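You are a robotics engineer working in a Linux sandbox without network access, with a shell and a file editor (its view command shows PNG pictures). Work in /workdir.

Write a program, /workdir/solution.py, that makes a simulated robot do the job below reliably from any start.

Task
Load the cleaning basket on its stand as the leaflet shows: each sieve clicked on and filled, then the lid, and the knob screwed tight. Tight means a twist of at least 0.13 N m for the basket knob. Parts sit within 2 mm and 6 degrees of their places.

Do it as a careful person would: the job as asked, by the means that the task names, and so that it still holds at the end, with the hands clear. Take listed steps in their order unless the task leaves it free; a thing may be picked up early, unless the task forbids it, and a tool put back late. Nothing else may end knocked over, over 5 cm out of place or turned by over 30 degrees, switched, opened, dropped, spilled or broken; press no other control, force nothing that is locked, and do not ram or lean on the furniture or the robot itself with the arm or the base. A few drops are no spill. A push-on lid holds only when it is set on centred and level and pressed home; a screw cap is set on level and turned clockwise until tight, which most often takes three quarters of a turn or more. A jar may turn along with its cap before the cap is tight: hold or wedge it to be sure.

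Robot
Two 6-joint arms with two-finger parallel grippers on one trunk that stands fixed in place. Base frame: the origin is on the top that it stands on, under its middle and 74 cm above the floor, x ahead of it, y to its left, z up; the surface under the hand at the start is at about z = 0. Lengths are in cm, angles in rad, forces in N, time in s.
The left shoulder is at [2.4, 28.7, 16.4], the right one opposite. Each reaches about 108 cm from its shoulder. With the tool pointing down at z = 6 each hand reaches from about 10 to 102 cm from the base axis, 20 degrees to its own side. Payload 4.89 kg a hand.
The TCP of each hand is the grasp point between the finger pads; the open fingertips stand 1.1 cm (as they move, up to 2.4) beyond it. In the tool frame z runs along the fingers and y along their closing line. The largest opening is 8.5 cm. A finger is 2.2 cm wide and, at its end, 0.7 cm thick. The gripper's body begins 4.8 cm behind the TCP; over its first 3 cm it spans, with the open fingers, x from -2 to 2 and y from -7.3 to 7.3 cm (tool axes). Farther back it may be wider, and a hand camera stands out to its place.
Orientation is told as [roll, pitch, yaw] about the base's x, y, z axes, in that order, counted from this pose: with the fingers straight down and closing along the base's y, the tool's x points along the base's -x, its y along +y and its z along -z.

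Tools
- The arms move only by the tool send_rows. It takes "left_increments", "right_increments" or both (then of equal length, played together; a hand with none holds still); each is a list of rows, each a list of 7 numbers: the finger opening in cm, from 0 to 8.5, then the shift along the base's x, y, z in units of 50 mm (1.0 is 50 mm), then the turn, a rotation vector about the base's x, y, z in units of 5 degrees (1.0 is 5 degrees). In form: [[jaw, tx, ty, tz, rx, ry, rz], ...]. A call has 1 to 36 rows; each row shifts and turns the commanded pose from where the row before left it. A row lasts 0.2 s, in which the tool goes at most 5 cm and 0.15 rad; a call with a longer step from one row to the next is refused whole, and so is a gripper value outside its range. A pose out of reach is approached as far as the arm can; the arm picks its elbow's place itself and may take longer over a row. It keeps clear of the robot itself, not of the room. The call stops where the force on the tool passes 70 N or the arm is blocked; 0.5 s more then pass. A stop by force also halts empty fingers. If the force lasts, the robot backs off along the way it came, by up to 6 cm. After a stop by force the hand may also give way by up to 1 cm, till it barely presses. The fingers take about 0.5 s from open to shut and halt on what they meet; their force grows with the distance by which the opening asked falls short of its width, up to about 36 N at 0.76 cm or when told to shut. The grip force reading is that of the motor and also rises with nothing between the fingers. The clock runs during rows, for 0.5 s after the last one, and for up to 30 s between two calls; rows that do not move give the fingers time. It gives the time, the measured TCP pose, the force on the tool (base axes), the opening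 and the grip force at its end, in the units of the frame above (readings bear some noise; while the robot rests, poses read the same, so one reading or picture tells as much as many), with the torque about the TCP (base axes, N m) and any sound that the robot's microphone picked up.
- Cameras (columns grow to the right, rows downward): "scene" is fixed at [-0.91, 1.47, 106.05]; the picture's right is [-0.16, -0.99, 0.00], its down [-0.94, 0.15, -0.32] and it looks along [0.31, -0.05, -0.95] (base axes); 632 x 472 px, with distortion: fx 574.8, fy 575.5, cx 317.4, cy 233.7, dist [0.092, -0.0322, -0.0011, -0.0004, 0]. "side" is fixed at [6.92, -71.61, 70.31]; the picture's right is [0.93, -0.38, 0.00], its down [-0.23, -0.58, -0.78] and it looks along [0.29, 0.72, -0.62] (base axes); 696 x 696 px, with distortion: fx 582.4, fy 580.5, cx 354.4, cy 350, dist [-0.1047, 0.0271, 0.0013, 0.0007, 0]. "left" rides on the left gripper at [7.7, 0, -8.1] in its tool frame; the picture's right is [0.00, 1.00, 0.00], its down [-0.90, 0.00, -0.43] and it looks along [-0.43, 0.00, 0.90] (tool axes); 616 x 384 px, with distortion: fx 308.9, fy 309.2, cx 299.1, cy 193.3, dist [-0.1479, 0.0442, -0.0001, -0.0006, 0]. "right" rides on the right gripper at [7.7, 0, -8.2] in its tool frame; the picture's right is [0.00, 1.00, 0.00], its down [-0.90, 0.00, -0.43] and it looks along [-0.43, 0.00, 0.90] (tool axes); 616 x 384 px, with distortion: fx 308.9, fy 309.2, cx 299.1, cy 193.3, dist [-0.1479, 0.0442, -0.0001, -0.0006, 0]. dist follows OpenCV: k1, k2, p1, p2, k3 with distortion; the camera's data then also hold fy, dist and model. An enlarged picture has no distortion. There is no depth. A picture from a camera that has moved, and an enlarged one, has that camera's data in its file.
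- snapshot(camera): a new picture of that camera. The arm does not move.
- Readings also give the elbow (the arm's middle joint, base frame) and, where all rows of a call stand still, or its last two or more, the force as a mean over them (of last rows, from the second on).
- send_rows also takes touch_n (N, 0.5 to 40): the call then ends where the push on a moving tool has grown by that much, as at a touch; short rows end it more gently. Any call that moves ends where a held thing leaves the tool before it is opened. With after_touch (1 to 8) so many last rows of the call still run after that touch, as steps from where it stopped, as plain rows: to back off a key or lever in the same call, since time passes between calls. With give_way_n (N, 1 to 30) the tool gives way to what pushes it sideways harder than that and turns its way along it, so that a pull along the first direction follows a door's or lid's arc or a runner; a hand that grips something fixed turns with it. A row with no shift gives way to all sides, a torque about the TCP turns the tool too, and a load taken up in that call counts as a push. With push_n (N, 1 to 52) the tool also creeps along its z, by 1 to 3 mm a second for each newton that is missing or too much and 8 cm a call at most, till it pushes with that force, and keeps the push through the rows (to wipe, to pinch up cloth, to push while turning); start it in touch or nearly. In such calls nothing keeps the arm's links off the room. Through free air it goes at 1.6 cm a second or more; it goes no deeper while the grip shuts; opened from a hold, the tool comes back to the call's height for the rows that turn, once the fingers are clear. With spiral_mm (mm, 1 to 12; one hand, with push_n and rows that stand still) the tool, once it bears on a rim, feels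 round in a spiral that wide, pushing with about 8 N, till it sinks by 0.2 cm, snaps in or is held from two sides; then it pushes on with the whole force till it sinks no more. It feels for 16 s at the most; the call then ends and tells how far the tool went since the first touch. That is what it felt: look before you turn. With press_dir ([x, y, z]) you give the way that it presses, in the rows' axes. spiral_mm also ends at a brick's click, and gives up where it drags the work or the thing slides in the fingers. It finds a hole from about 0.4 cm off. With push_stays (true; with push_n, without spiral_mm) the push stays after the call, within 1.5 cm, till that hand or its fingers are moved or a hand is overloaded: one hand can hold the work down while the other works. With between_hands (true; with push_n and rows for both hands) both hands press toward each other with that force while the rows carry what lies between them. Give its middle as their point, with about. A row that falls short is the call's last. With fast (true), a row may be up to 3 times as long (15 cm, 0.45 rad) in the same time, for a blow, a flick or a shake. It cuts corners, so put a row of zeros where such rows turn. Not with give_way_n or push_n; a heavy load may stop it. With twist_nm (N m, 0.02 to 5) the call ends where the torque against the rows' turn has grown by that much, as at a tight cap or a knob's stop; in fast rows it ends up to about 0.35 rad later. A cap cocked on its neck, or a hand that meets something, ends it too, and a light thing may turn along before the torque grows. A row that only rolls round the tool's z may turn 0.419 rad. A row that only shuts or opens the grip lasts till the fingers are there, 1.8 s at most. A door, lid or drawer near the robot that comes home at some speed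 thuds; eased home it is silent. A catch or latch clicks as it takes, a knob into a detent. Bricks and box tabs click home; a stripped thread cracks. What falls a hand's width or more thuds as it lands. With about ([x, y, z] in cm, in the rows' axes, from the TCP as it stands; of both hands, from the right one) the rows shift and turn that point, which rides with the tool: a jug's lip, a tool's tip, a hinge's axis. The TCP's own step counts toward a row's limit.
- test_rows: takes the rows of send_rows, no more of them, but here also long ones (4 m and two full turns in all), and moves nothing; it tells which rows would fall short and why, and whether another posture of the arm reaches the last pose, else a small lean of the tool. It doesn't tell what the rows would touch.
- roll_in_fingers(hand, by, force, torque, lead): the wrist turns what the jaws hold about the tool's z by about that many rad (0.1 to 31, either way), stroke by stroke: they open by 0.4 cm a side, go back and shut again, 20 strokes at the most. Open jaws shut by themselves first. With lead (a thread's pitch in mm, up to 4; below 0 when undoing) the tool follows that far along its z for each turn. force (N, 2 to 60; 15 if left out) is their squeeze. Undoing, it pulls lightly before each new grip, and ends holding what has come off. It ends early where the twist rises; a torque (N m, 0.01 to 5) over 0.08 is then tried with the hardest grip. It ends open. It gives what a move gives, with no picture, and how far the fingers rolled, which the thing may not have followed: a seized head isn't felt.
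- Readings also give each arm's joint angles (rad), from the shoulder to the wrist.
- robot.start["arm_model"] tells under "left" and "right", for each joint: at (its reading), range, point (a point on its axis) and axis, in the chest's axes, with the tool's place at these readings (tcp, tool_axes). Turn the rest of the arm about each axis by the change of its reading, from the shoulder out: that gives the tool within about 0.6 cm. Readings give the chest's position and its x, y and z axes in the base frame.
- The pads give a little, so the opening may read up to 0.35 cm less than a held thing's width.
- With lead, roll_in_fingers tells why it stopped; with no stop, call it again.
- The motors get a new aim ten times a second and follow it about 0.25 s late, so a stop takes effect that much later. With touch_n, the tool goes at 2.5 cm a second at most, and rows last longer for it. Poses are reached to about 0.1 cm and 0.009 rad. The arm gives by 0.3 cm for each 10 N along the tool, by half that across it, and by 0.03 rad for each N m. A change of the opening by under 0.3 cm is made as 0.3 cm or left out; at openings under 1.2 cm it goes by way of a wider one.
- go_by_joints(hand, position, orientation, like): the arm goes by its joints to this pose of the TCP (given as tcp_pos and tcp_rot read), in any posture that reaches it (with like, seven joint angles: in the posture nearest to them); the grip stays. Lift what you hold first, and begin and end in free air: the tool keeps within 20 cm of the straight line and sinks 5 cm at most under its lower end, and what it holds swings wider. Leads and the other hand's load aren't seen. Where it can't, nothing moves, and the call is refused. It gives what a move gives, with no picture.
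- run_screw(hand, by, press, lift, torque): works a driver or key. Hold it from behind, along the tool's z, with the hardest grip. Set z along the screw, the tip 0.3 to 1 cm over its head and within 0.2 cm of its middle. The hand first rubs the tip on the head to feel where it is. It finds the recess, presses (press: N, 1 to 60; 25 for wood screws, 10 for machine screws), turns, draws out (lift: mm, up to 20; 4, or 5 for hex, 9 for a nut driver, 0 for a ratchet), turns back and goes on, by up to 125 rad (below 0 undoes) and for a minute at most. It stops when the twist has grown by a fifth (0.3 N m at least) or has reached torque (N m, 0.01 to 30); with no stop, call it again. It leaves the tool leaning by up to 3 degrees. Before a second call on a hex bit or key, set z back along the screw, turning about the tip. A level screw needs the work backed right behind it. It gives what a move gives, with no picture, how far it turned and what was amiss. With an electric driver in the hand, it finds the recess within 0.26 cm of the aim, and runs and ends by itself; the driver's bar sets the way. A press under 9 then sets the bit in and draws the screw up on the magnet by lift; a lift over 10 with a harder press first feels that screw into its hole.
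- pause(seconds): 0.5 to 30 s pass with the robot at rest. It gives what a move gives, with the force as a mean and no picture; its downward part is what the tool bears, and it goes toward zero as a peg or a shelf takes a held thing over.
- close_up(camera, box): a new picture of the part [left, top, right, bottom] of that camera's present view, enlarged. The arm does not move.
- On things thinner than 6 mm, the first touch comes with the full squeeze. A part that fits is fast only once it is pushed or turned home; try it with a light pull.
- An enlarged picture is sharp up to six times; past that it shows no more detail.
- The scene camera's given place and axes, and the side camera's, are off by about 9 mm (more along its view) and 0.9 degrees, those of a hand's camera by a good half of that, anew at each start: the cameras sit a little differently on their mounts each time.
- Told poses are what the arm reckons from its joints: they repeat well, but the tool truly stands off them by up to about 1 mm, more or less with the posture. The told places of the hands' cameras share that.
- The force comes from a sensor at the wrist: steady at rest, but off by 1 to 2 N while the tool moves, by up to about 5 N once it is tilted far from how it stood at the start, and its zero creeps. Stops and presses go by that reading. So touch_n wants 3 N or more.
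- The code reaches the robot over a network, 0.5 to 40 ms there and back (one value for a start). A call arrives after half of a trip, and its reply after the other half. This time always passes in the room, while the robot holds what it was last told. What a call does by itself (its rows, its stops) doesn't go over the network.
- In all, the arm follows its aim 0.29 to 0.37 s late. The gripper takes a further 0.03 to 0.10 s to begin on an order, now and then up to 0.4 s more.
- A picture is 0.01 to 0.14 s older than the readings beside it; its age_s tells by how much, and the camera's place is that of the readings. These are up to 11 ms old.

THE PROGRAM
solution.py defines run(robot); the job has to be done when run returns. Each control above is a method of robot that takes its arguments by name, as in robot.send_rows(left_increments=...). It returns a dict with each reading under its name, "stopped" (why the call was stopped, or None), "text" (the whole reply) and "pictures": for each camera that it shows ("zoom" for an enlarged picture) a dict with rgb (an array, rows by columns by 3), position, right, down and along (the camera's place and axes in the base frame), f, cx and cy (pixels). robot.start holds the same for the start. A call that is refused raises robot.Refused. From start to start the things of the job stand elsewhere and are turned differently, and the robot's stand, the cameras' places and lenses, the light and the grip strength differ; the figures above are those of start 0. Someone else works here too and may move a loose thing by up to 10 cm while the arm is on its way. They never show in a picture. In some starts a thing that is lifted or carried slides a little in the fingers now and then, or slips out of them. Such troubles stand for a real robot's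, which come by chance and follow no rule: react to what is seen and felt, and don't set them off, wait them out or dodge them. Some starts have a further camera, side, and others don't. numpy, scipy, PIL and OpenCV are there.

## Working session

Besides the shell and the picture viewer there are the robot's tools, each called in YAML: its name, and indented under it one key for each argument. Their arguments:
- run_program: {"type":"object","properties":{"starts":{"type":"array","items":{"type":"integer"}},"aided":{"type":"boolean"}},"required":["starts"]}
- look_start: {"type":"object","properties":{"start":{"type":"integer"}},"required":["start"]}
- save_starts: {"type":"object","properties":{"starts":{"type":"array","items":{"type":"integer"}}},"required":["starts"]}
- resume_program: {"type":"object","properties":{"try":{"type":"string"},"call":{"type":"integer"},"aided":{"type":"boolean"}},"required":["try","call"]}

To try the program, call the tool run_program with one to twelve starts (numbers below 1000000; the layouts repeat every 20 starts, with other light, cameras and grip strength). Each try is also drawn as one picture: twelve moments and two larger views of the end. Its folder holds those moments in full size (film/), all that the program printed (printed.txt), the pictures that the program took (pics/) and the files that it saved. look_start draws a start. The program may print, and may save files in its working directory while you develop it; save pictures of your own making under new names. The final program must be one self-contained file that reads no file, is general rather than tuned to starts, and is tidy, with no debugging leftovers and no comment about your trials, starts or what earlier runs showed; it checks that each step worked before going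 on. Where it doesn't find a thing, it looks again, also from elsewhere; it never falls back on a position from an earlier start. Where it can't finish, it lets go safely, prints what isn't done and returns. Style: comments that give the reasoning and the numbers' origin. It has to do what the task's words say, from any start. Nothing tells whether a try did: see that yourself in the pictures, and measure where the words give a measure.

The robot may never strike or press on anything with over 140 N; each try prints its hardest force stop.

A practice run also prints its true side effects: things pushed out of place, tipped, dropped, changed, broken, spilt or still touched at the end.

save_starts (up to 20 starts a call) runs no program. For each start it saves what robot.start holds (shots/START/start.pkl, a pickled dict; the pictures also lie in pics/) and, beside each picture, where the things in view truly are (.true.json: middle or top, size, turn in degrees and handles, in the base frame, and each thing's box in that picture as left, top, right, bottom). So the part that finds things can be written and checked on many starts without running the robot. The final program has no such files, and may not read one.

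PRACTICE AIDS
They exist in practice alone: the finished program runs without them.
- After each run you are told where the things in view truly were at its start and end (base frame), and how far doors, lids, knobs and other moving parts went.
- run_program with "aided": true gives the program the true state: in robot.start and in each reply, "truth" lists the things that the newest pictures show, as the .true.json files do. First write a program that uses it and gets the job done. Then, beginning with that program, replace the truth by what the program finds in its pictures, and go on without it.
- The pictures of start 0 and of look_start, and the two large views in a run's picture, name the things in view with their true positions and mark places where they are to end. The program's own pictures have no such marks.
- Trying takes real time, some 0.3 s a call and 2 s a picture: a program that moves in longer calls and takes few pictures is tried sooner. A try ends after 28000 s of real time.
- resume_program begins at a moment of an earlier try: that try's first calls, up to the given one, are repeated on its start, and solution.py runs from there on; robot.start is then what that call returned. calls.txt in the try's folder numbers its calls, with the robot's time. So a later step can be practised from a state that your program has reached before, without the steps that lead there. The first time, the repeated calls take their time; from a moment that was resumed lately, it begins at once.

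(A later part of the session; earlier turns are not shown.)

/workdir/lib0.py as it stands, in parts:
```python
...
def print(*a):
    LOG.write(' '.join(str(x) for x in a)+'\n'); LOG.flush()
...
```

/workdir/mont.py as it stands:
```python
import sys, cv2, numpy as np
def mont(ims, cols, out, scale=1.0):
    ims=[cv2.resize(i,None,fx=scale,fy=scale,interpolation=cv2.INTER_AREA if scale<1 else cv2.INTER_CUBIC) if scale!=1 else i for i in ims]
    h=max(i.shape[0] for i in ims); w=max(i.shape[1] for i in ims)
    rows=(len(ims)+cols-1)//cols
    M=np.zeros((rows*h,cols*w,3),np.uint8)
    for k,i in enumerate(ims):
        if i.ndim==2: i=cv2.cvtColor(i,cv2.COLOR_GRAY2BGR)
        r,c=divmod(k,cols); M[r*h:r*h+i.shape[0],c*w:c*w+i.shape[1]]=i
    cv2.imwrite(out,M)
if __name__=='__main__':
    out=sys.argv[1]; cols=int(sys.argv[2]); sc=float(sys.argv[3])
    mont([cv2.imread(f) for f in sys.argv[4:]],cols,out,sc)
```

```bash
cd /workdir; cat src/d_view.py
```

```text
# ------------------------------------------------------------------ pictures

class View:
    """A picture together with the pose and lens of the camera that took it."""

    def __init__(self, picture, origin, axes, tool=None):
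        # The square root evens out the contrast of dim and of bright edges.
        self.rgb = np.asarray(picture['rgb'])
        self.img = cv2.GaussianBlur(16 * np.sqrt(self.rgb.astype(np.float32)), (0, 0), 0.9)
        self.origin, self.axes = origin, axes
        self.tool = tool  # (TCP, tool axes, opening) for a hand camera
        self.focal = np.array([picture['f'], picture.get('fy') or picture['f']], float)
        self.centre = np.array([picture['cx'], picture['cy']], float)
        dist = picture.get('dist')
        self.dist = np.zeros(5) if dist is None else np.asarray(dist, float)
        self.size = np.array(self.rgb.shape[1::-1], float)

    def project(self, points):
        """Pixel places of points; what is far outside the view lands outside."""
        local = (points - self.origin) @ self.axes.T
        depth = np.maximum(local[..., 2], 0.1)
        x, y = local[..., 0] / depth, local[..., 1] / depth
        k1, k2, p1, p2, k3 = self.dist
        r2 = np.minimum(x * x + y * y, 2.5)
        gain = 1 + r2 * (k1 + r2 * (k2 + r2 * k3))
        return np.stack([x * gain + 2 * p1 * x * y + p2 * (r2 + 2 * x * x),
                         y * gain + 2 * p2 * x * y + p1 * (r2 + 2 * y * y)],
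                        -1) * self.focal + self.centre

    def scale(self, point):
        """Pixels per cm at a point."""
        return self.focal[0] / max((point - self.origin) @ self.axes[2], 1.0)

    def sees(self, points):
        """Which points lie in the picture and not behind a finger."""
        pixels = self.project(points)
        seen = np.all((pixels > 2) & (pixels < self.size - 3), -1)
        if self.tool is None:
            return seen
        tcp, axes, opening = self.tool
        eye, ray = (self.origin - tcp) @ axes, (points - self.origin) @ axes
        # The fingers fill |x| < 1.1 and |y| > opening / 2 of the tool frame.
        # Find where the line of sight first gets into both.
        t = np.maximum((eye[0] - 1.15) / np.maximum(-ray[..., 0], 1e-6),
                       (opening / 2 - 0.08) / np.maximum(np.abs(ray[..., 1]), 1e-6))
        hit = eye + t[..., None] * ray
        behind = (t < 1) & (hit[..., 2] < tip_reach(opening) + 0.1)
        return seen & ~(behind & ((hit[..., 0] > -1.15) | (hit[..., 2] < -1.5)))

    def sample(self, pixels, img=None):
        """Colours at pixel places given as rows by columns by 2."""
        return cv2.remap(self.img if img is None else img, pixels.astype(np.float32),
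                         None, cv2.INTER_LINEAR, borderMode=cv2.BORDER_REPLICATE)

    def colour(self, points):
        """Median colour (0 to 255) of those of the points that are in sight."""
        points = points[self.sees(points)]
        if len(points) == 0:
            return np.zeros(3)
        return (np.median(self.sample(self.project(points)[None])[0], 0) / 16) ** 2

    def across(self, points, tangents):
        """Pixel places of points on a curve, and the curve's normals there."""
        pixels = self.project(points)
        along = self.project(points + 0.01 * tangents) - pixels
        along /= np.linalg.norm(along, axis=-1, keepdims=True) + 1e-12
        return pixels, np.stack([along[..., 1], -along[..., 0]], -1)

    def edginess(self, points, tangents):
        """Near 1 where an edge runs right on the curve, 0 on blank or busy ground."""
        pixels, normal = self.across(points, tangents)
        step = max(1.0, 0.02 * self.scale(points.reshape(-1, 3).mean(0)))

        def rise(way, aside=0):
            middle = pixels + aside * step * normal
            return ((self.sample(middle + step * way) - self.sample(middle - step * way)) ** 2).sum(-1)

        over, along = rise(normal), rise(normal[..., ::-1] * [-1, 1])
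        steepest = np.maximum(over, np.maximum(rise(normal, -1.5), rise(normal, 1.5)))
        return (over - along) / (steepest + along + 4 * GRAIN ** 2) * self.sees(points)

    def edges(self, points, tangents, width):
        """The best edge within about `width` of each point: places, normals, weights."""
        pixels, normal = self.across(points, tangents)
        sigma = max(1.2, width * self.scale(points.mean(0)))
        steps = np.arange(-int(2.5 * sigma) - 3, int(2.5 * sigma) + 4)
        line = self.sample(pixels[:, None] + steps[:, None] * normal[:, None])
        rise = np.linalg.norm(line[:, 2:] - line[:, :-2], axis=-1)
        before, here, after = rise[:, :-2], rise[:, 1:-1], rise[:, 2:]
        steps = steps[2:-2]
        merit = ((here >= after) & (here > before)) * here ** 2 / (here ** 2 + 4 * GRAIN ** 2)
        merit = merit * np.exp(-0.5 * (steps / sigma) ** 2)
        best = np.arange(len(points)), merit.argmax(1)
        bend = np.minimum(before[best] - 2 * here[best] + after[best], -1e-6)
        shift = steps[best[1]] + np.clip(0.5 * (before[best] - after[best]) / bend, -0.5, 0.5)
        return pixels + shift[:, None] * normal, normal, merit[best] * self.sees(points)


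GRAIN = 1.8  # slope (levels a pixel) that the pictures' grain alone can make


def outline(view, circles, base, lean=(0, 0, 0)):
    """Points and tangents on those arcs of a part's circles that face the view."""
    tipped = turn(lean)
    eye = (view.origin - base) @ tipped
    facing = np.arctan2(eye[1], eye[0])
    points, tangents = [], []
    for radius, height, side in circles:
        count = int(np.clip(36 * np.sqrt(radius), 16, 90))
        if side == 'all':
            angles = facing + np.arange(count) * 2 * np.pi / count
        else:
            angles = facing + np.linspace(-1.3, 1.3, count // 2) + (np.pi if side == 'far' else 0)
        points.append(radius * heading(angles) + height * UP)
        tangents.append(heading(angles + np.pi / 2))
    return np.concatenate(points), np.concatenate(tangents)


def edge_field(view, grid, pitch):
    """Edge directions (as doubled angles) of the picture laid onto a level grid."""
    finer = view.scale(grid.reshape(-1, 3).mean(0)) * pitch
    img = cv2.GaussianBlur(view.img, (0, 0), 0.5 * finer) if finer > 1.5 else view.img
    flat = view.sample(view.project(grid), img)
    gx, gy = (cv2.Sobel(flat, cv2.CV_32F, *order, scale=1 / 8) for order in ((0, 1), (1, 0)))
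    # Measured against the steepest slope nearby, faint edges count as much as
    # strong ones, and each stays thin.
    steepest = cv2.dilate((gx * gx + gy * gy).sum(-1), np.ones((3, 3)))
    norm = view.sees(grid) / (steepest + (GRAIN * min(finer, 1.0)) ** 2)
    return [(part.sum(-1) * norm).astype(np.float32) for part in (gx * gx - gy * gy, 2 * gx * gy)]


def detect(view, circles, middle, half, pitch, least):
    """Places within `half` of `middle`, at its height, where a level part with
    these circles shows: a list of (score, place), best first."""
    cells = int(half / pitch)
    total, weight = 0.0, 0.0
    facing = heading(np.arctan2(*(view.origin - middle)[1::-1]))
    for radius, height, side in circles:
        rim = int(radius / pitch) + 3
        ticks = np.arange(-cells - rim, cells + rim + 1) * pitch
        grid = middle + np.stack([*np.meshgrid(ticks, ticks, indexing='ij'),
                                  np.full((len(ticks),) * 2, height)], -1)
        x, y = np.mgrid[-rim:rim + 1, -rim:rim + 1] * pitch
        angle = np.arctan2(y, x)
        ring = np.exp(-0.5 * ((np.hypot(x, y) - radius) / (0.5 * pitch)) ** 2)
        if side != 'all':
            ring *= (heading(angle) @ facing) * (1 if side == 'near' else -1) > 0
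        share = np.sqrt(radius) * (1.0 if side == 'all' else 0.5)
        for field, wave in zip(edge_field(view, grid, pitch), (np.cos, np.sin)):
            kernel = (share * ring * wave(2 * angle) / ring.sum()).astype(np.float32)
            total = total + cv2.filter2D(field, -1, kernel)[rim:-rim, rim:-rim]
        weight += share
    score = total / weight
    peak = score == maximum_filter(score, int(2.0 / pitch) | 1)
    found = [(float(score[i, j]), middle + pitch * np.array([i - cells, j - cells, 0]))
             for i, j in np.argwhere(peak & (score > least))]
    return sorted(found, key=lambda item: -item[0])


def fit(view, circles, base, lean=(0, 0, 0), slack=(1, 1, 0.001, 0.001, 0.001),
        widths=(0.08, 0.05, 0.03)):
    """Draw a part's circles onto the edges of a picture.

    `slack` tells how far x, y, z and the two leans may be from the guess.
    Returns the middle of the part's base, its lean and how well it matches."""
    guess = np.r_[base, lean[0], lean[1]]
    pose = guess.copy()
    scale = view.scale(base)

    def placed(pose, points):
        return points @ turn([pose[3], pose[4], 0]).T + pose[:3]

    for width in widths:
        points, tangents = outline(view, circles, pose[:3], [*pose[3:], 0])
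        tangents = tangents @ turn([*pose[3:], 0]).T
        pixels, normal, weight = view.edges(placed(pose, points), tangents, width)

        def misses(pose):
            # In units of 0.1 cm for one point: neighbouring points err alike.
            off = ((view.project(placed(pose, points)) - pixels) * normal).sum(1) / scale
            return np.r_[weight * off / np.sqrt(1 + np.abs(off) / (0.4 * width)) / 0.1,
                         (pose - guess) / slack]

        pose = least_squares(misses, pose, x_scale=slack, max_nfev=15).x
    points = placed(pose, points)
    match = view.edginess(points[None], tangents[None]).sum() / max(view.sees(points).sum(), len(points) / 2)
    return pose[:3], np.array([pose[3], pose[4], 0]), float(match)


def pinpoint(view, circles, guesses, half, **options):
    """The best fit of a part that lies within `half` of one of the guesses."""
    pitch = max(0.05 if circles[0][0] < 3 else 0.07, half / 60)
    fits = [fit(view, circles, place, **options) for guess in guesses
            for _, place in detect(view, circles, guess, half, pitch, 0.05)[:1]]
    return max(fits, key=lambda found: found[2], default=(guesses[0], np.zeros(3), 0.0))
```

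```bash
cd /workdir; cat src/e_hand.py; cat dev.py; cat off.py; cat recal.py
```

```text
# ---------------------------------------------------------------------- arms

class Setback(Exception):
    """A step went wrong in a way that a fresh attempt may put right."""


class Rig:
    """The robot and its latest readings."""

    def __init__(self, robot):
        self.robot = robot
        self.readings = dict(robot.start)

    def call(self, name, **arguments):
        reply = getattr(self.robot, name)(**arguments)
        self.readings.update(reply)
        return reply

    def picture(self, camera, lens, place, half):
        """A new picture, enlarged to `half` about a place if that gains anything.
        `lens` is a View that tells where the place lies in the plain picture."""
        if place is not None:
            reach = half * lens.scale(place) * np.array([1.0, 1.0])
            middle = lens.project(place)
            low = np.clip(middle - reach, 0, lens.size - 8)
            high = np.clip(middle + reach, low + 8, lens.size)
            if np.max((high - low) / lens.size) < 0.9:
                box = [int(value) for value in (*low, *high)]
                return self.call('close_up', camera=camera, box=box)['pictures']['zoom']
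        return self.call('snapshot', camera=camera)['pictures'][camera]


def told_pose(picture):
    """A camera's place and axes as told with its picture."""
    u, _, vt = np.linalg.svd(np.array([picture['right'], picture['down'], picture['along']], float))
    return np.array(picture['position'], float), u @ vt


class Hand:
    """One arm with its gripper and its camera."""

    STEP, TWIST = 4.5, 0.14  # per row; the robot allows 5 cm and 0.15 rad

    def __init__(self, rig, side):
        self.rig, self.side = rig, side
        self.sign = 1 if side == 'left' else -1
        self.jaw = 8.5
        self.plain = rig.robot.start['pictures'][side]
        origin, axes = told_pose(self.plain)
        self.eye = (origin - self.pos) @ self.axes  # the camera in the tool frame
        self.eye_axes = axes @ self.axes

    def read(self, name):
        return np.array(self.rig.readings[f'{self.side}_{name}'], float)

    @property
    def pos(self):
        return self.read('tcp_pos')

    @property
    def axes(self):
        return Rotation.from_euler('xyz', self.read('tcp_rot')).as_matrix() @ tool_axes(0)

    @property
    def lean(self):
        return lean_of(-self.axes[:, 2])

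    @property
    def yaw(self):
        back = turn(-self.lean) @ self.axes[:, 0]
        middle = self.easy_yaw(self.pos)
        return middle + wrap(np.arctan2(-back[1], -back[0]) - middle)

    @property
    def width(self):
        return float(self.read('grip_width'))

    def easy_yaw(self, place):
        """The yaw at which the wrist is mid-range: the bearing from the shoulder."""
        return float(np.arctan2(place[1] - 28.7 * self.sign, max(place[0] - 2.4, 3.0)))

    def row(self, shift=(0, 0, 0), twist=(0, 0, 0)):
        return [float(self.jaw), *(float(value) / 5 for value in shift),
                *(float(np.degrees(value)) / 5 for value in twist)]

    def rows(self, places, yaw=None, lean=(0, 0, 0), step=STEP):
        """Rows from the measured pose through the places.  The tool turns on
        the longest level leg, or on the last one if there is none."""
        legs = np.diff([self.pos, *places], axis=0)
        level = np.hypot(legs[:, 0], legs[:, 1])
        turning = level.argmax() if level.max() > 1 else len(legs) - 1
        start = np.r_[self.yaw, self.lean]
        change = np.r_[start[0] if yaw is None else yaw, lean] - start
        rows = []
        for index, leg in enumerate(legs):
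            swing = change * (index == turning)
            count = int(max(1, np.ceil(np.linalg.norm(leg) / step),
                            np.ceil(np.linalg.norm(swing) / self.TWIST)))
            poses = [tool_axes(p[0], p[1:]) for p in np.linspace(start, start + swing, count + 1)]
            rows += [self.row(leg / count, Rotation.from_matrix(b @ a.T).as_rotvec())
                     for a, b in zip(poses, poses[1:])]
        return rows

    def send(self, rows, **options):
        for first in range(0, len(rows), 36):
            reply = self.rig.call('send_rows', **{f'{self.side}_increments': rows[first:first + 36]},
                                  **options)
            if reply['stopped']:
                break
        return reply

    def go(self, *places, yaw=None, lean=(0, 0, 0), step=STEP, within=1.0):
        """Move through free air, and come to rest so that a picture is sharp."""
        reply = self.send(self.rows(places, yaw, lean, step) + [self.row()])
        if reply['stopped'] or np.linalg.norm(self.pos - places[-1]) > within:
            raise Setback(f"the {self.side} hand did not arrive ({reply['stopped'] or 'out of reach'})")

    def view(self, picture):
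        return View(picture, self.pos + self.axes @ self.eye, self.eye_axes @ self.axes.T,
                    (self.pos, self.axes, self.width))

    def look(self, place=None, half=None):
        """A view from this hand's camera, enlarged about a place if one is given."""
        return self.view(self.rig.picture(self.side, self.view(self.plain), place, half))

    def calibrate(self, guess):
        """Find how the camera really sits on the hand, and return the stand's place.

        The stand is fixed, so it must come out at one place from every pose.
        Turning the hand brings out the camera's offset, and changing the height
        and the side its tilt."""
        sights = []
        for offset, yaw in (((0, 0, 20), 0), ((3, 7, 14), 0), ((0, 0, 9), 1.2),
                            ((0, 0, 9), 0), ((0, 0, 9), -1.2), ((3, -7, 14), 0)):
            self.go(guess + offset, yaw=yaw)
            view = self.look(guess + UP, 6.0 if sights else 9.0)
            found = detect(view, STAND, guess, 2.0 if sights else 5.0, 0.1, 0.25)
            if found:
                base, _, match = fit(view, STAND, found[0][1], slack=(1, 1, 1, 0.02, 0.02),
                                     widths=(0.2, 0.1, 0.05, 0.03))
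                if match > 0.4:
                    sights.append((self.pos, self.axes, view.axes @ (base - view.origin)))
                    guess = at_height(base, 0) if len(sights) == 1 else guess
        if len(sights) < 5:
            raise Setback(f'the {self.side} camera did not make out the stand')

        def misses(x):
            axes = turn(x[3:6]) @ self.eye_axes
            off = [tcp + tool @ (self.eye + x[:3] + local @ axes) - at_height(x[6:], 0)
                   for tcp, tool, local in sights]
            # The mounts are said to be off by about 0.5 cm and 0.01 rad.
            return np.r_[np.concatenate(off) / 0.03, x[:3] / 0.5, x[3:6] / 0.01]

        x = least_squares(misses, np.r_[np.zeros(6), guess[:2]], loss='soft_l1').x
        trace('calibrated', self.side, x, np.abs(misses(x)[:-6].reshape(-1, 3)).max(0) * 0.03)
        self.eye, self.eye_axes = self.eye + x[:3], turn(x[3:6]) @ self.eye_axes
        return at_height(x[6:], 0)


# ---- development hooks (not part of the final program)
import pickle, time, sys
_LOG=open('log.txt','w'); _N=[0]; _RIG=[None]
np.set_printoptions(precision=3,suppress=True,linewidth=200)
def trace(*a):
    t=_RIG[0].readings.get('t') if _RIG[0] else 0
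    _LOG.write(f'{t:6.1f} '+' '.join(f'{x:.3f}' if isinstance(x,float) else str(x) for x in a)+'\n'); _LOG.flush()
_call=Rig.call
def _c(self,name,**k):
    _RIG[0]=self; r=_call(self,name,**k)
    if name=='send_rows':
        for s in('left','right'):
            if s+'_increments' in k:
                extra=[l[:170] for l in r['text'].split('\n') if l and not l.startswith(('left_','right_','chest','t:','left joints','right joints'))]
                trace('   .',s[0],len(k[s+'_increments']),{a:b for a,b in k.items() if 'incr' not in a} or '',r[s+'_tcp_pos'],r[s+'_tcp_rot'],'F',r[s+'_contact_force'],'Tz',r[s+'_wrist_torque'][2],'w',r[s+'_grip_width'],r[s+'_grip_force'],extra or '')
    return r
Rig.call=_c
_vinit=View.__init__
def _v(self,picture,origin,axes,tool=None):
    _vinit(self,picture,origin,axes,tool); self.n=None
    if _RIG[0] is not None and any(picture is p for p in _RIG[0].readings.get('pictures',{}).values()) and picture is not getattr(_v,'last',None) and not any(picture is p for p in _RIG[0].robot.start['pictures'].values()):
        _v.last=picture; _N[0]+=1; self.n=_N[0]; f=sys._getframe(1); names=[]
        while f and len(names)<5: names.append(f.f_code.co_name); f=f.f_back
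        names=[n for n in names if n not in('view','look','<listcomp>','<genexpr>')][:1]
        d={k:v for k,v in picture.items() if k!='rgb'}; d['jpg']=cv2.imencode('.jpg',picture['rgb'][...,::-1],[1,96,cv2.IMWRITE_JPEG_SAMPLING_FACTOR,cv2.IMWRITE_JPEG_SAMPLING_FACTOR_444])[1]
        pickle.dump(dict(pic=d,origin=origin,axes=axes,tool=tool,truth=_RIG[0].readings.get('truth'),tag=names[0],note=getattr(trace,'note',''),t=_RIG[0].readings.get('t')),open(f'v{_N[0]:03d}.pkl','wb'))
        trace('   view',_N[0],names[0])
View.__init__=_v
import glob,pickle,time,sys,os
for f in sorted(glob.glob('/workdir/src/[a-y]_*.py')): exec(open(f).read())
from mont import mont
np.set_printoptions(precision=3,suppress=True,linewidth=200)
def trace(*a): print(*a)
def load(f):
    d=pickle.load(open(f,'rb')); p=dict(d['pic']); p['rgb']=cv2.imdecode(p['jpg'],1)[...,::-1].copy()
    v=View(p,d['origin'],d['axes'],d['tool']); v.d=d; v.f=f; v.note=d['note']; v.tag=d['tag']; v.truth=d['truth']; return v
def views(pat,note=None,tag=None):
    for f in sorted(glob.glob(f'/workdir/runs/{pat}/v*.pkl')):
        d=pickle.load(open(f,'rb'))
        if (note is None or d['note'] in note) and (tag is None or d['tag'] in tag): yield load(f)
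def bgr(v,txt=None):
    im=v.rgb[...,::-1].copy(); cv2.putText(im,txt or v.f.split('runs/')[1][:-4]+' '+v.tag,(3,14),0,.5,(255,255,255),1); return im
def drawn(v,circles,base,lean=(0,0,0),im=None,col=(255,0,255)):
    im=bgr(v) if im is None else im; P=outline(v,circles,base,lean)[0]@turn(lean).T+base
    for u,s in zip(v.project(P),v.sees(P)):
        if s: cv2.circle(im,(int(round(u[0])),int(round(u[1]))),1,col,-1)
    return im
from off import *
def remount(v,eye,ax):
    v.origin=v.tool[0]+v.tool[1]@eye; v.axes=ax@v.tool[1].T
out=[]
for run in sorted(glob.glob('runs/01[45]_*')):
    V=list(views(run[5:])); groups=[]
    for i,v in enumerate(V):
        if v.tag=='calibrate' and V[i-1].tag!='calibrate': groups.append([])
        if groups: groups[-1].append(v)
    for G in groups:
        C=[v for v in G if v.tag=='calibrate']; v=C[0]; eye=(v.origin-v.tool[0])@v.tool[1]; ax=v.axes@v.tool[1]; S=at_height(C[1].tool[0]-[3,7,0],0); ob=[]; t0=time.time()
        for v in C:
            ray=(S-v.origin)/-(S-v.origin)[2]
            b,l,m=pinpoint(v,STAND,[S+ray*d for d in np.arange(-1.5,1.6,.5)],1.5,slack=(1,1,1,.02,.02),widths=(.12,.08,.05,.03)); ob.append((v.tool[0],v.tool[1],v.axes@(b-v.origin),m))
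        def f(x): return np.r_[np.concatenate([t+R@(eye+x[:3]+l@(turn(x[3:6])@ax))-at_height(x[6:],0) for t,R,l,m in ob])/.03,x[:3]/.7,x[3:6]/.01]
        x=least_squares(f,np.r_[np.zeros(6),S[:2]],loss='soft_l1').x; print(run[5:],x,np.abs(f(x)[:-6].reshape(-1,3)).max(0)*.03,np.round([o[3] for o in ob],2),round(time.time()-t0,1))
        for v in G: remount(v,eye+x[:3],turn(x[3:6])@ax); out.append((v.f,v.origin,v.axes))
pickle.dump(out,open('remount.pkl','wb'))
```

```bash
cd /workdir; cat collect3.py; cat runs/008_start4/solution.py 2>/dev/null | head -150; ls runs/008_start4; cat mont.py
```

```text
def run(robot):
    rig=Rig(robot); L,R=Hand(rig,'left'),Hand(rig,'right'); _RIG[0]=rig; t0=time.time()
    def test(h,P,z,y,p):
        P=at_height(P,0); lean=p*heading(y+np.pi/2)
        A=tool_axes(y); B=tool_axes(y,lean)
        rows=[h.row(twist=(0,0,(y-h.yaw)/2))]*2+[h.row(twist=lean),h.row(P+9*UP-h.pos),h.row(UP*(z-9))]
        r=robot.test_rows(**{h.side+'_increments':rows}); t=r.get(h.side+' hand would fall short')
        return '#' if t is None else '.' if t.startswith('row 5') else 'x'
    YS=np.arange(-3,3.01,.5)
    L.go(np.array([34,15.,15]),yaw=0); R.go(np.array([45,-45,25.]),yaw=0); L.jaw=R.jaw=3
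    for P in[(9.1,22.7),(17.7,26.4),(13,26),(14,32),(17.7,30),(19.7,35.8)]:
        for p in(-.45,.25,.45,.6):
            trace('left',P,p,'|'+''.join(test(L,P,3.9,y,p) if abs(y-L.easy_yaw(P))<2.9 else ' ' for y in YS)+'|')
    for park in([45,-45,25.],[25,-68,25.],[55,-25,35.]):
        R.go(np.array(park),yaw=0); trace('park',park,rig.readings['right_joint angles'])
        for P in[(9.1,-22.7),(7.4,-17.5),(17.7,-26.4),(13,-26),(17.7,-30),(19.7,-35.8)]:
            trace('left',P,'|'+''.join(test(L,P,3.9,y,0) if abs(y-L.easy_yaw(P))<2.9 else ' ' for y in YS)+'|')
    trace('real',time.time()-t0)
import numpy as np, cv2, pickle, time
from scipy.spatial.transform import Rotation as Rot
R0=np.diag([-1.,1.,-1.])
def rpy2R(r): return Rot.from_euler('xyz',r).as_matrix()@R0
class A:
    def __init__(s,robot):
        s.r=robot; s.last=robot.start; s.jaw={'left':8.5,'right':8.5}; s.n=0
    def pose(s,h): return np.array(s.last[h+'_tcp_pos'],float), rpy2R(s.last[h+'_tcp_rot'])
    def rows(s,h,p,rpy,jaw=None,step=4.5,rs=0.14):
        p0,Ra=s.pose(h); d=np.array(p,float)-p0; rv=Rot.from_matrix(rpy2R(rpy)@Ra.T).as_rotvec()
        n=int(max(1,np.ceil(np.linalg.norm(d)/step),np.ceil(np.linalg.norm(rv)/rs)))
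        if jaw is not None: s.jaw[h]=jaw
        return [[s.jaw[h],*(d/n/5),*(rv/n/np.radians(5))]]*n
    def send(s,h,rows,**k):
        rows=[[float(x) for x in r] for r in rows]
        for i in range(0,len(rows),36):
            s.last=s.r.send_rows(**{h+'_increments':rows[i:i+36]},**k)
        return s.last
    def go(s,h,p,rpy=(0,0,0),jaw=None,step=4.5,**k):
        r=s.send(h,s.rows(h,p,rpy,jaw,step),**k)
        print('go',h,np.round(p,2),'->',r[h+'_tcp_pos'],r[h+'_tcp_rot'],'F',r[h+'_contact_force'],'T',r[h+'_wrist_torque'],'w',r[h+'_grip_width'],r[h+'_grip_force'],r['stopped'],'t',r['t'],list(r.get('pictures',{})))
        return r
    def keep(s,name,pic):
        pickle.dump(pic,open(name+'.pkl','wb')); cv2.imwrite(name+'.png',pic['rgb'][...,::-1])
    def snap(s,cam,name):
        r=s.r.snapshot(camera=cam); p=r['pictures'][cam]; s.keep(name,p); return p
    def zoom(s,cam,box,name):
        r=s.r.close_up(camera=cam,box=[int(b) for b in box]); p=r['pictures']['zoom']; s.keep(name,p); print(name,p['rgb'].shape,{k:v for k,v in p.items() if k!='rgb'}); return p
class Cam:
    def __init__(s,p):
        s.p=np.array(p['position'],float); s.R=np.array([p['right'],p['down'],p['along']],float)
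        u,_,vt=np.linalg.svd(s.R); s.R=u@vt
        s.f=np.array([p['f'],p.get('fy') or p['f']],float); s.c=np.array([p['cx'],p['cy']],float)
        d=p.get('dist'); s.d=np.zeros(5) if d is None else np.array(d,float); s.rgb=p.get('rgb')
    def proj(s,P):
        q=(np.asarray(P,float)-s.p)@s.R.T; x=q[...,0]/q[...,2]; y=q[...,1]/q[...,2]
        k1,k2,p1,p2,k3=s.d; r2=x*x+y*y; g=1+r2*(k1+r2*(k2+r2*k3))
        return np.stack([x*g+2*p1*x*y+p2*(r2+2*x*x),y*g+p1*(r2+2*y*y)+2*p2*x*y],-1)*s.f+s.c
    def ray(s,uv):
        uv=np.asarray(uv,float); K=np.array([[s.f[0],0,s.c[0]],[0,s.f[1],s.c[1]],[0,0,1]])
        n=cv2.undistortPointsIter(uv.reshape(-1,1,2),K,s.d,None,None,(3,50,1e-9)).reshape(uv.shape)
        return np.concatenate([n,np.ones(n.shape[:-1]+(1,))],-1)@s.R
    def at(s,uv,z):
        d=s.ray(uv); return s.p+d*((z-s.p[2])/d[...,2])[...,None]
def handcam(a,h):
    p,R=a.pose(h); m=a.r.start['pictures'][h] if 'pictures' in a.r.start and h in a.r.start['pictures'] else a.pic0[h]
    p0=np.array(a.r.start[h+'_tcp_pos']); Rs=rpy2R(a.r.start[h+'_tcp_rot']); D=R@Rs.T
    return Cam(dict(m,position=p+D@(np.array(m['position'])-p0),right=D@m['right'],down=D@m['down'],along=D@m['along']))
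def zoomat(a,h,P,half,name):
    c=handcam(a,h) if h in('left','right') else Cam(a.r.start['pictures'][h])
    uv=c.proj(P); d=(np.array(P)-c.p)@c.R[2]; r=half*c.f[0]/d
    H,W=c.rgb.shape[:2]
    box=[max(0,uv[0]-r),max(0,uv[1]-r),min(W,uv[0]+r),min(H,uv[1]+r)]
    print('box',np.round(box))
    return a.zoom(h,box,name)
LOG=open('log.txt','w')
def print(*a):
    LOG.write(' '.join(str(x) for x in a)+'\n'); LOG.flush()
class H:
    "hand that tracks its commanded pose"
    def __init__(s,a,h): s.a=a; s.h=h; s.sync(); s.jaw=8.5
    def sync(s): s.p,s.R=s.a.pose(s.h)
    def pr(s,tag):
        r=s.a.last; h=s.h
        extra=[l[:150] for l in r['text'].split('\n') if not l.startswith(('left_','right_','chest','t:','left joints','right joints'))]
        print(tag,r['t'],r[h+'_tcp_pos'],r[h+'_tcp_rot'],'F',r[h+'_contact_force'],'T',r[h+'_wrist_torque'],'w',r[h+'_grip_width'],r[h+'_grip_force'],extra,[(k,r[k]) for k in r if not k.startswith(('left','right','chest','stopped')) and k not in('t','text','pictures','truth')])
    def go(s,p,yaw=None,jaw=None,step=4.5,tag='go',**k):
        R=s.R if yaw is None else rpy2R((0,0,yaw)); d=np.array(p,float)-s.p; rv=Rot.from_matrix(R@s.R.T).as_rotvec()
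        n=int(max(1,np.ceil(np.linalg.norm(d)/step),np.ceil(np.linalg.norm(rv)/.14)))
        if jaw is not None: s.jaw=jaw
        r=s.a.send(s.h,[[s.jaw,*(d/n/5),*(rv/n/np.radians(5))]]*n,**k); s.p=np.array(p,float); s.R=R
        if r['stopped']: s.sync()
        s.pr(tag); return r
    def grip(s,w,n=2,**k):
        s.jaw=w; s.a.send(s.h,[[w,0,0,0,0,0,0]]*n,**k); s.pr('grip'); 
def to(s,p,yaw=None,jaw=None,step=4.5,tag='go',fine=False,**k):
    R=s.R; s.sync(); 
    if yaw is None: yaw=np.arctan2(-R[1,0],-R[0,0])
    r=s.go(p,yaw,jaw,step,tag,**k)
    if fine:
        for i in range(3):
            q=np.array(s.a.last[s.h+'_tcp_pos']); e=np.array(p)-q
            if np.abs(e).max()<0.035: break
            s.go(s.p+0.7*e,tag='fine')
    return r
H.to=to
def run(robot):
    a=A(robot); L=H(a,'left'); R=H(a,'right'); v=np.array
    SL=v([30.55,-0.04,0]); SR=v([30.48,-0.05,0]); Z=v([0,0,1.])
    def find(h,name,near):
        r=robot.snapshot(camera=h); c=[t for t in r['truth'] if t['name']==name]
        t=min(c,key=lambda t:np.hypot(*(v(t['centre'][:2])-near[:2]))); print('found',t); return v([*t['centre'][:2],0]),t['yaw']
    def sieve(P,k,name):
        P=v([*P,0]); base=2.2+2.3*k
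        L.to(P+Z*14,0,2.8); P,yaw=find('left',name,P);L.to(P+Z*8,0,2.8); P,yaw=find('left',name,P)
        dy=(np.radians(-90-yaw)+np.pi/3)%(2*np.pi/3)-np.pi/3
        L.to(P+Z*6); L.to(P+Z*3.95,step=2,fine=True); L.grip(0); L.to(P+Z*(base+7.5)); L.to(SL+Z*(base+7.5),dy); L.to(SL+Z*(base+5.3),fine=True)
        L.go(L.p-Z*1.7,step=.1,touch_n=5,tag='set'); L.grip(2.4); L.to(SL+Z*(base+5.6)); L.grip(1.25,3); L.to(SL+Z*(base+5.1),fine=True)
        L.go(L.p-Z*.7,step=.1,touch_n=4,tag='shoulder')
        if k==0:
            for i in range(14):
                L.go(L.p-Z*.1,tag='press')
                if a.last['left_contact_force'][2]>42: break
        else:
            L.grip(1.25,10,push_n=35); print(a.last['text'][-300:])
        L.go(L.p+Z*1.3,jaw=2.6); L.to(SL+Z*(base+5.6)); 
        if k==0:
            L.grip(2.6); L.to(SL+Z*(base+4)); L.grip(0)
            for i in range(4):
                L.go(L.p+Z*.1,tag='pull')
                if a.last['left_contact_force'][2]<-4: break
            L.go(L.p-Z*.1*(i+1))
            for i in(1,2): L.go(L.p,dy-.04*i,tag='turn')
            L.go(L.p,dy,tag='turn'); L.grip(2.6)
        L.to(SL+Z*20,0); a.snap('left',name[:3]); L.to([35,25,22],0)
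    def part(P,yaw,k,j,w,zpick,name):
        P=v([*P,0]); base=2.2+2.3*k; th=[0,2*np.pi/3,-2*np.pi/3][j]; Q=SR+3.1*v([np.cos(th),np.sin(th),0]); y2=(th+np.pi/2)%np.pi-np.pi/2
        R.to(P+Z*12,np.radians(yaw+90),w); P,_=find('right',name,P); R.to(P+Z*5.2); R.to(P+Z*zpick,step=2,fine=True); R.grip(0); name=name[:3]
        if j==0: zoomat(a,'right',P+Z*2,3,name+'_grip')
        R.to(P+Z*(base+9)); R.to(Q+Z*(base+9),y2)
        if j==0: a.snap('right',name+'_over')
        R.to(Q+Z*(base+zpick+0.3),fine=True); R.go(R.p-Z*1.9,step=.1,touch_n=3,tag='set'); R.grip(w-.5); R.to(Q+Z*(base+10))
        if j==2: a.snap('right',name+'_done'); R.to([35,-25,22],0)
    sieve((28.2,14.33),0,'red rimmed sieve')
    for j,(P,y) in enumerate([((30.66,-16),-117),((29.9,-22.2),-92),((29.2,-28.3),-67)]): part(P,y,0,j,4.8,3.95,'empty steel case')
    sieve((30.4,35.15),1,'yellow rimmed sieve')
    for j,P in enumerate([(36.2,-16.65),(35.5,-22.8),(34.8,-29)]): part(P,-90,1,j,4.3,3.9,'gold bezel')
    sieve((43.92,20.42),2,'blue rimmed sieve')
    for j,P in enumerate([(41.78,-17.3),(41.1,-23.5),(40.3,-29.6)]): part(P,-90,2,j,4.0,3.95,'copper case cover')
    P=v([43.25,6.48,0]); L.to(P+Z*12,0,3.2); P,_=find('left','gauze lid',P); L.to(P+Z*2.85,step=2,fine=True); L.grip(0); L.to(P+Z*16); L.to(SL+Z*16); a.snap('left','lid_over'); L.to(SL+Z*14.6,fine=True)
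    L.go(L.p-Z*3.1,step=.1,touch_n=4,tag='set'); L.grip(3); L.to(SL+Z*20); a.snap('left','lid_done'); L.to([35,25,22],0)
    P=v([7.4,-17.5,0]); R.to([14,-15,12],0,3.6); R.to(P+Z*10); P,_=find('right','basket knob',P); R.to(P+Z*3.1,step=2,fine=True); R.grip(0); R.to(P+Z*16); R.to(SR+Z*16,0); a.snap('right','knob_over')
    R.to(SR+Z*14.8,fine=True); R.go(R.p-Z*2,step=.1,touch_n=4,tag='set')
    a.snap('side','knob_on')
blu.pkl
blu.png
calls.txt
cop_done.pkl
cop_done.png
cop_grip.pkl
cop_grip.png
cop_over.pkl
cop_over.png
emp_done.pkl
emp_done.png
emp_grip.pkl
emp_grip.png
emp_over.pkl
emp_over.png
film
film.png
gol_done.pkl
gol_done.png
gol_grip.pkl
gol_grip.png
gol_over.pkl
gol_over.png
knob_on.pkl
knob_on.png
knob_over.pkl
knob_over.png
lid_done.pkl
lid_done.png
lid_over.pkl
lid_over.png
log.txt
pics
printed.txt
red.pkl
red.png
solution.py
yel.pkl
yel.png
import sys, cv2, numpy as np
def mont(ims, cols, out, scale=1.0):
    ims=[cv2.resize(i,None,fx=scale,fy=scale,interpolation=cv2.INTER_AREA if scale<1 else cv2.INTER_CUBIC) if scale!=1 else i for i in ims]
    h=max(i.shape[0] for i in ims); w=max(i.shape[1] for i in ims)
    rows=(len(ims)+cols-1)//cols
    M=np.zeros((rows*h,cols*w,3),np.uint8)
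    for k,i in enumerate(ims):
        if i.ndim==2: i=cv2.cvtColor(i,cv2.COLOR_GRAY2BGR)
        r,c=divmod(k,cols); M[r*h:r*h+i.shape[0],c*w:c*w+i.shape[1]]=i
    cv2.imwrite(out,M)
if __name__=='__main__':
    out=sys.argv[1]; cols=int(sys.argv[2]); sc=float(sys.argv[3])
    mont([cv2.imread(f) for f in sys.argv[4:]],cols,out,sc)
```

View /workdir/start0/pics/000_scene.png

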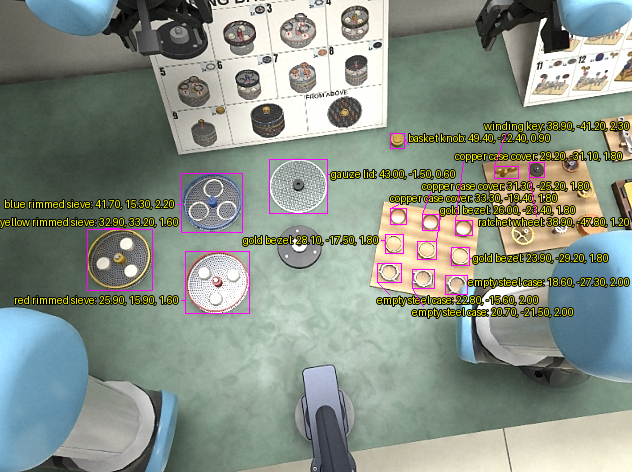

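View /workdir/start0/pics/000_side.png

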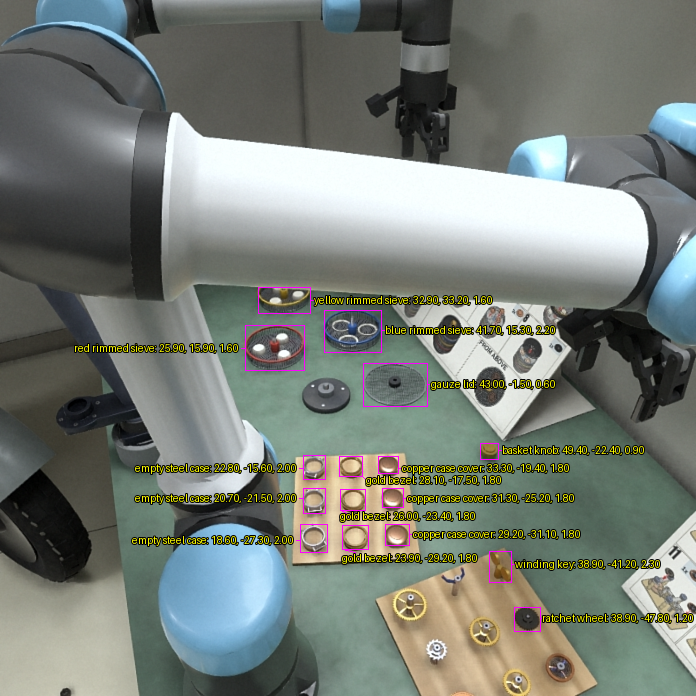

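```bash
cd /workdir; ls shots/0 shots/0/pics; python -c "
import cv2,glob
from mont import mont
ims=[cv2.imread(f'shots/{i}/pics/000_scene.png') for i in range(20)]
print([i.shape for i in ims][:5])
mont([cv2.resize(i,(632,472)) for i in ims[:9]],3,'v/a.png')
mont([cv2.resize(i,(632,472)) for i in ims[9:20]],3,'v/b.png')
"; ls v | head -80
```

```text
shots/0:
pics
start.pkl

shots/0/pics:
000_left.json
000_left.png
000_left.true.json
000_right.json
000_right.png
000_right.true.json
000_scene.json
000_scene.png
000_scene.true.json
000_side.json
000_side.png
000_side.true.json
[(472, 632, 3), (472, 632, 3), (472, 632, 3), (472, 632, 3), (472, 632, 3)]
a.png
b.png
c.png
```

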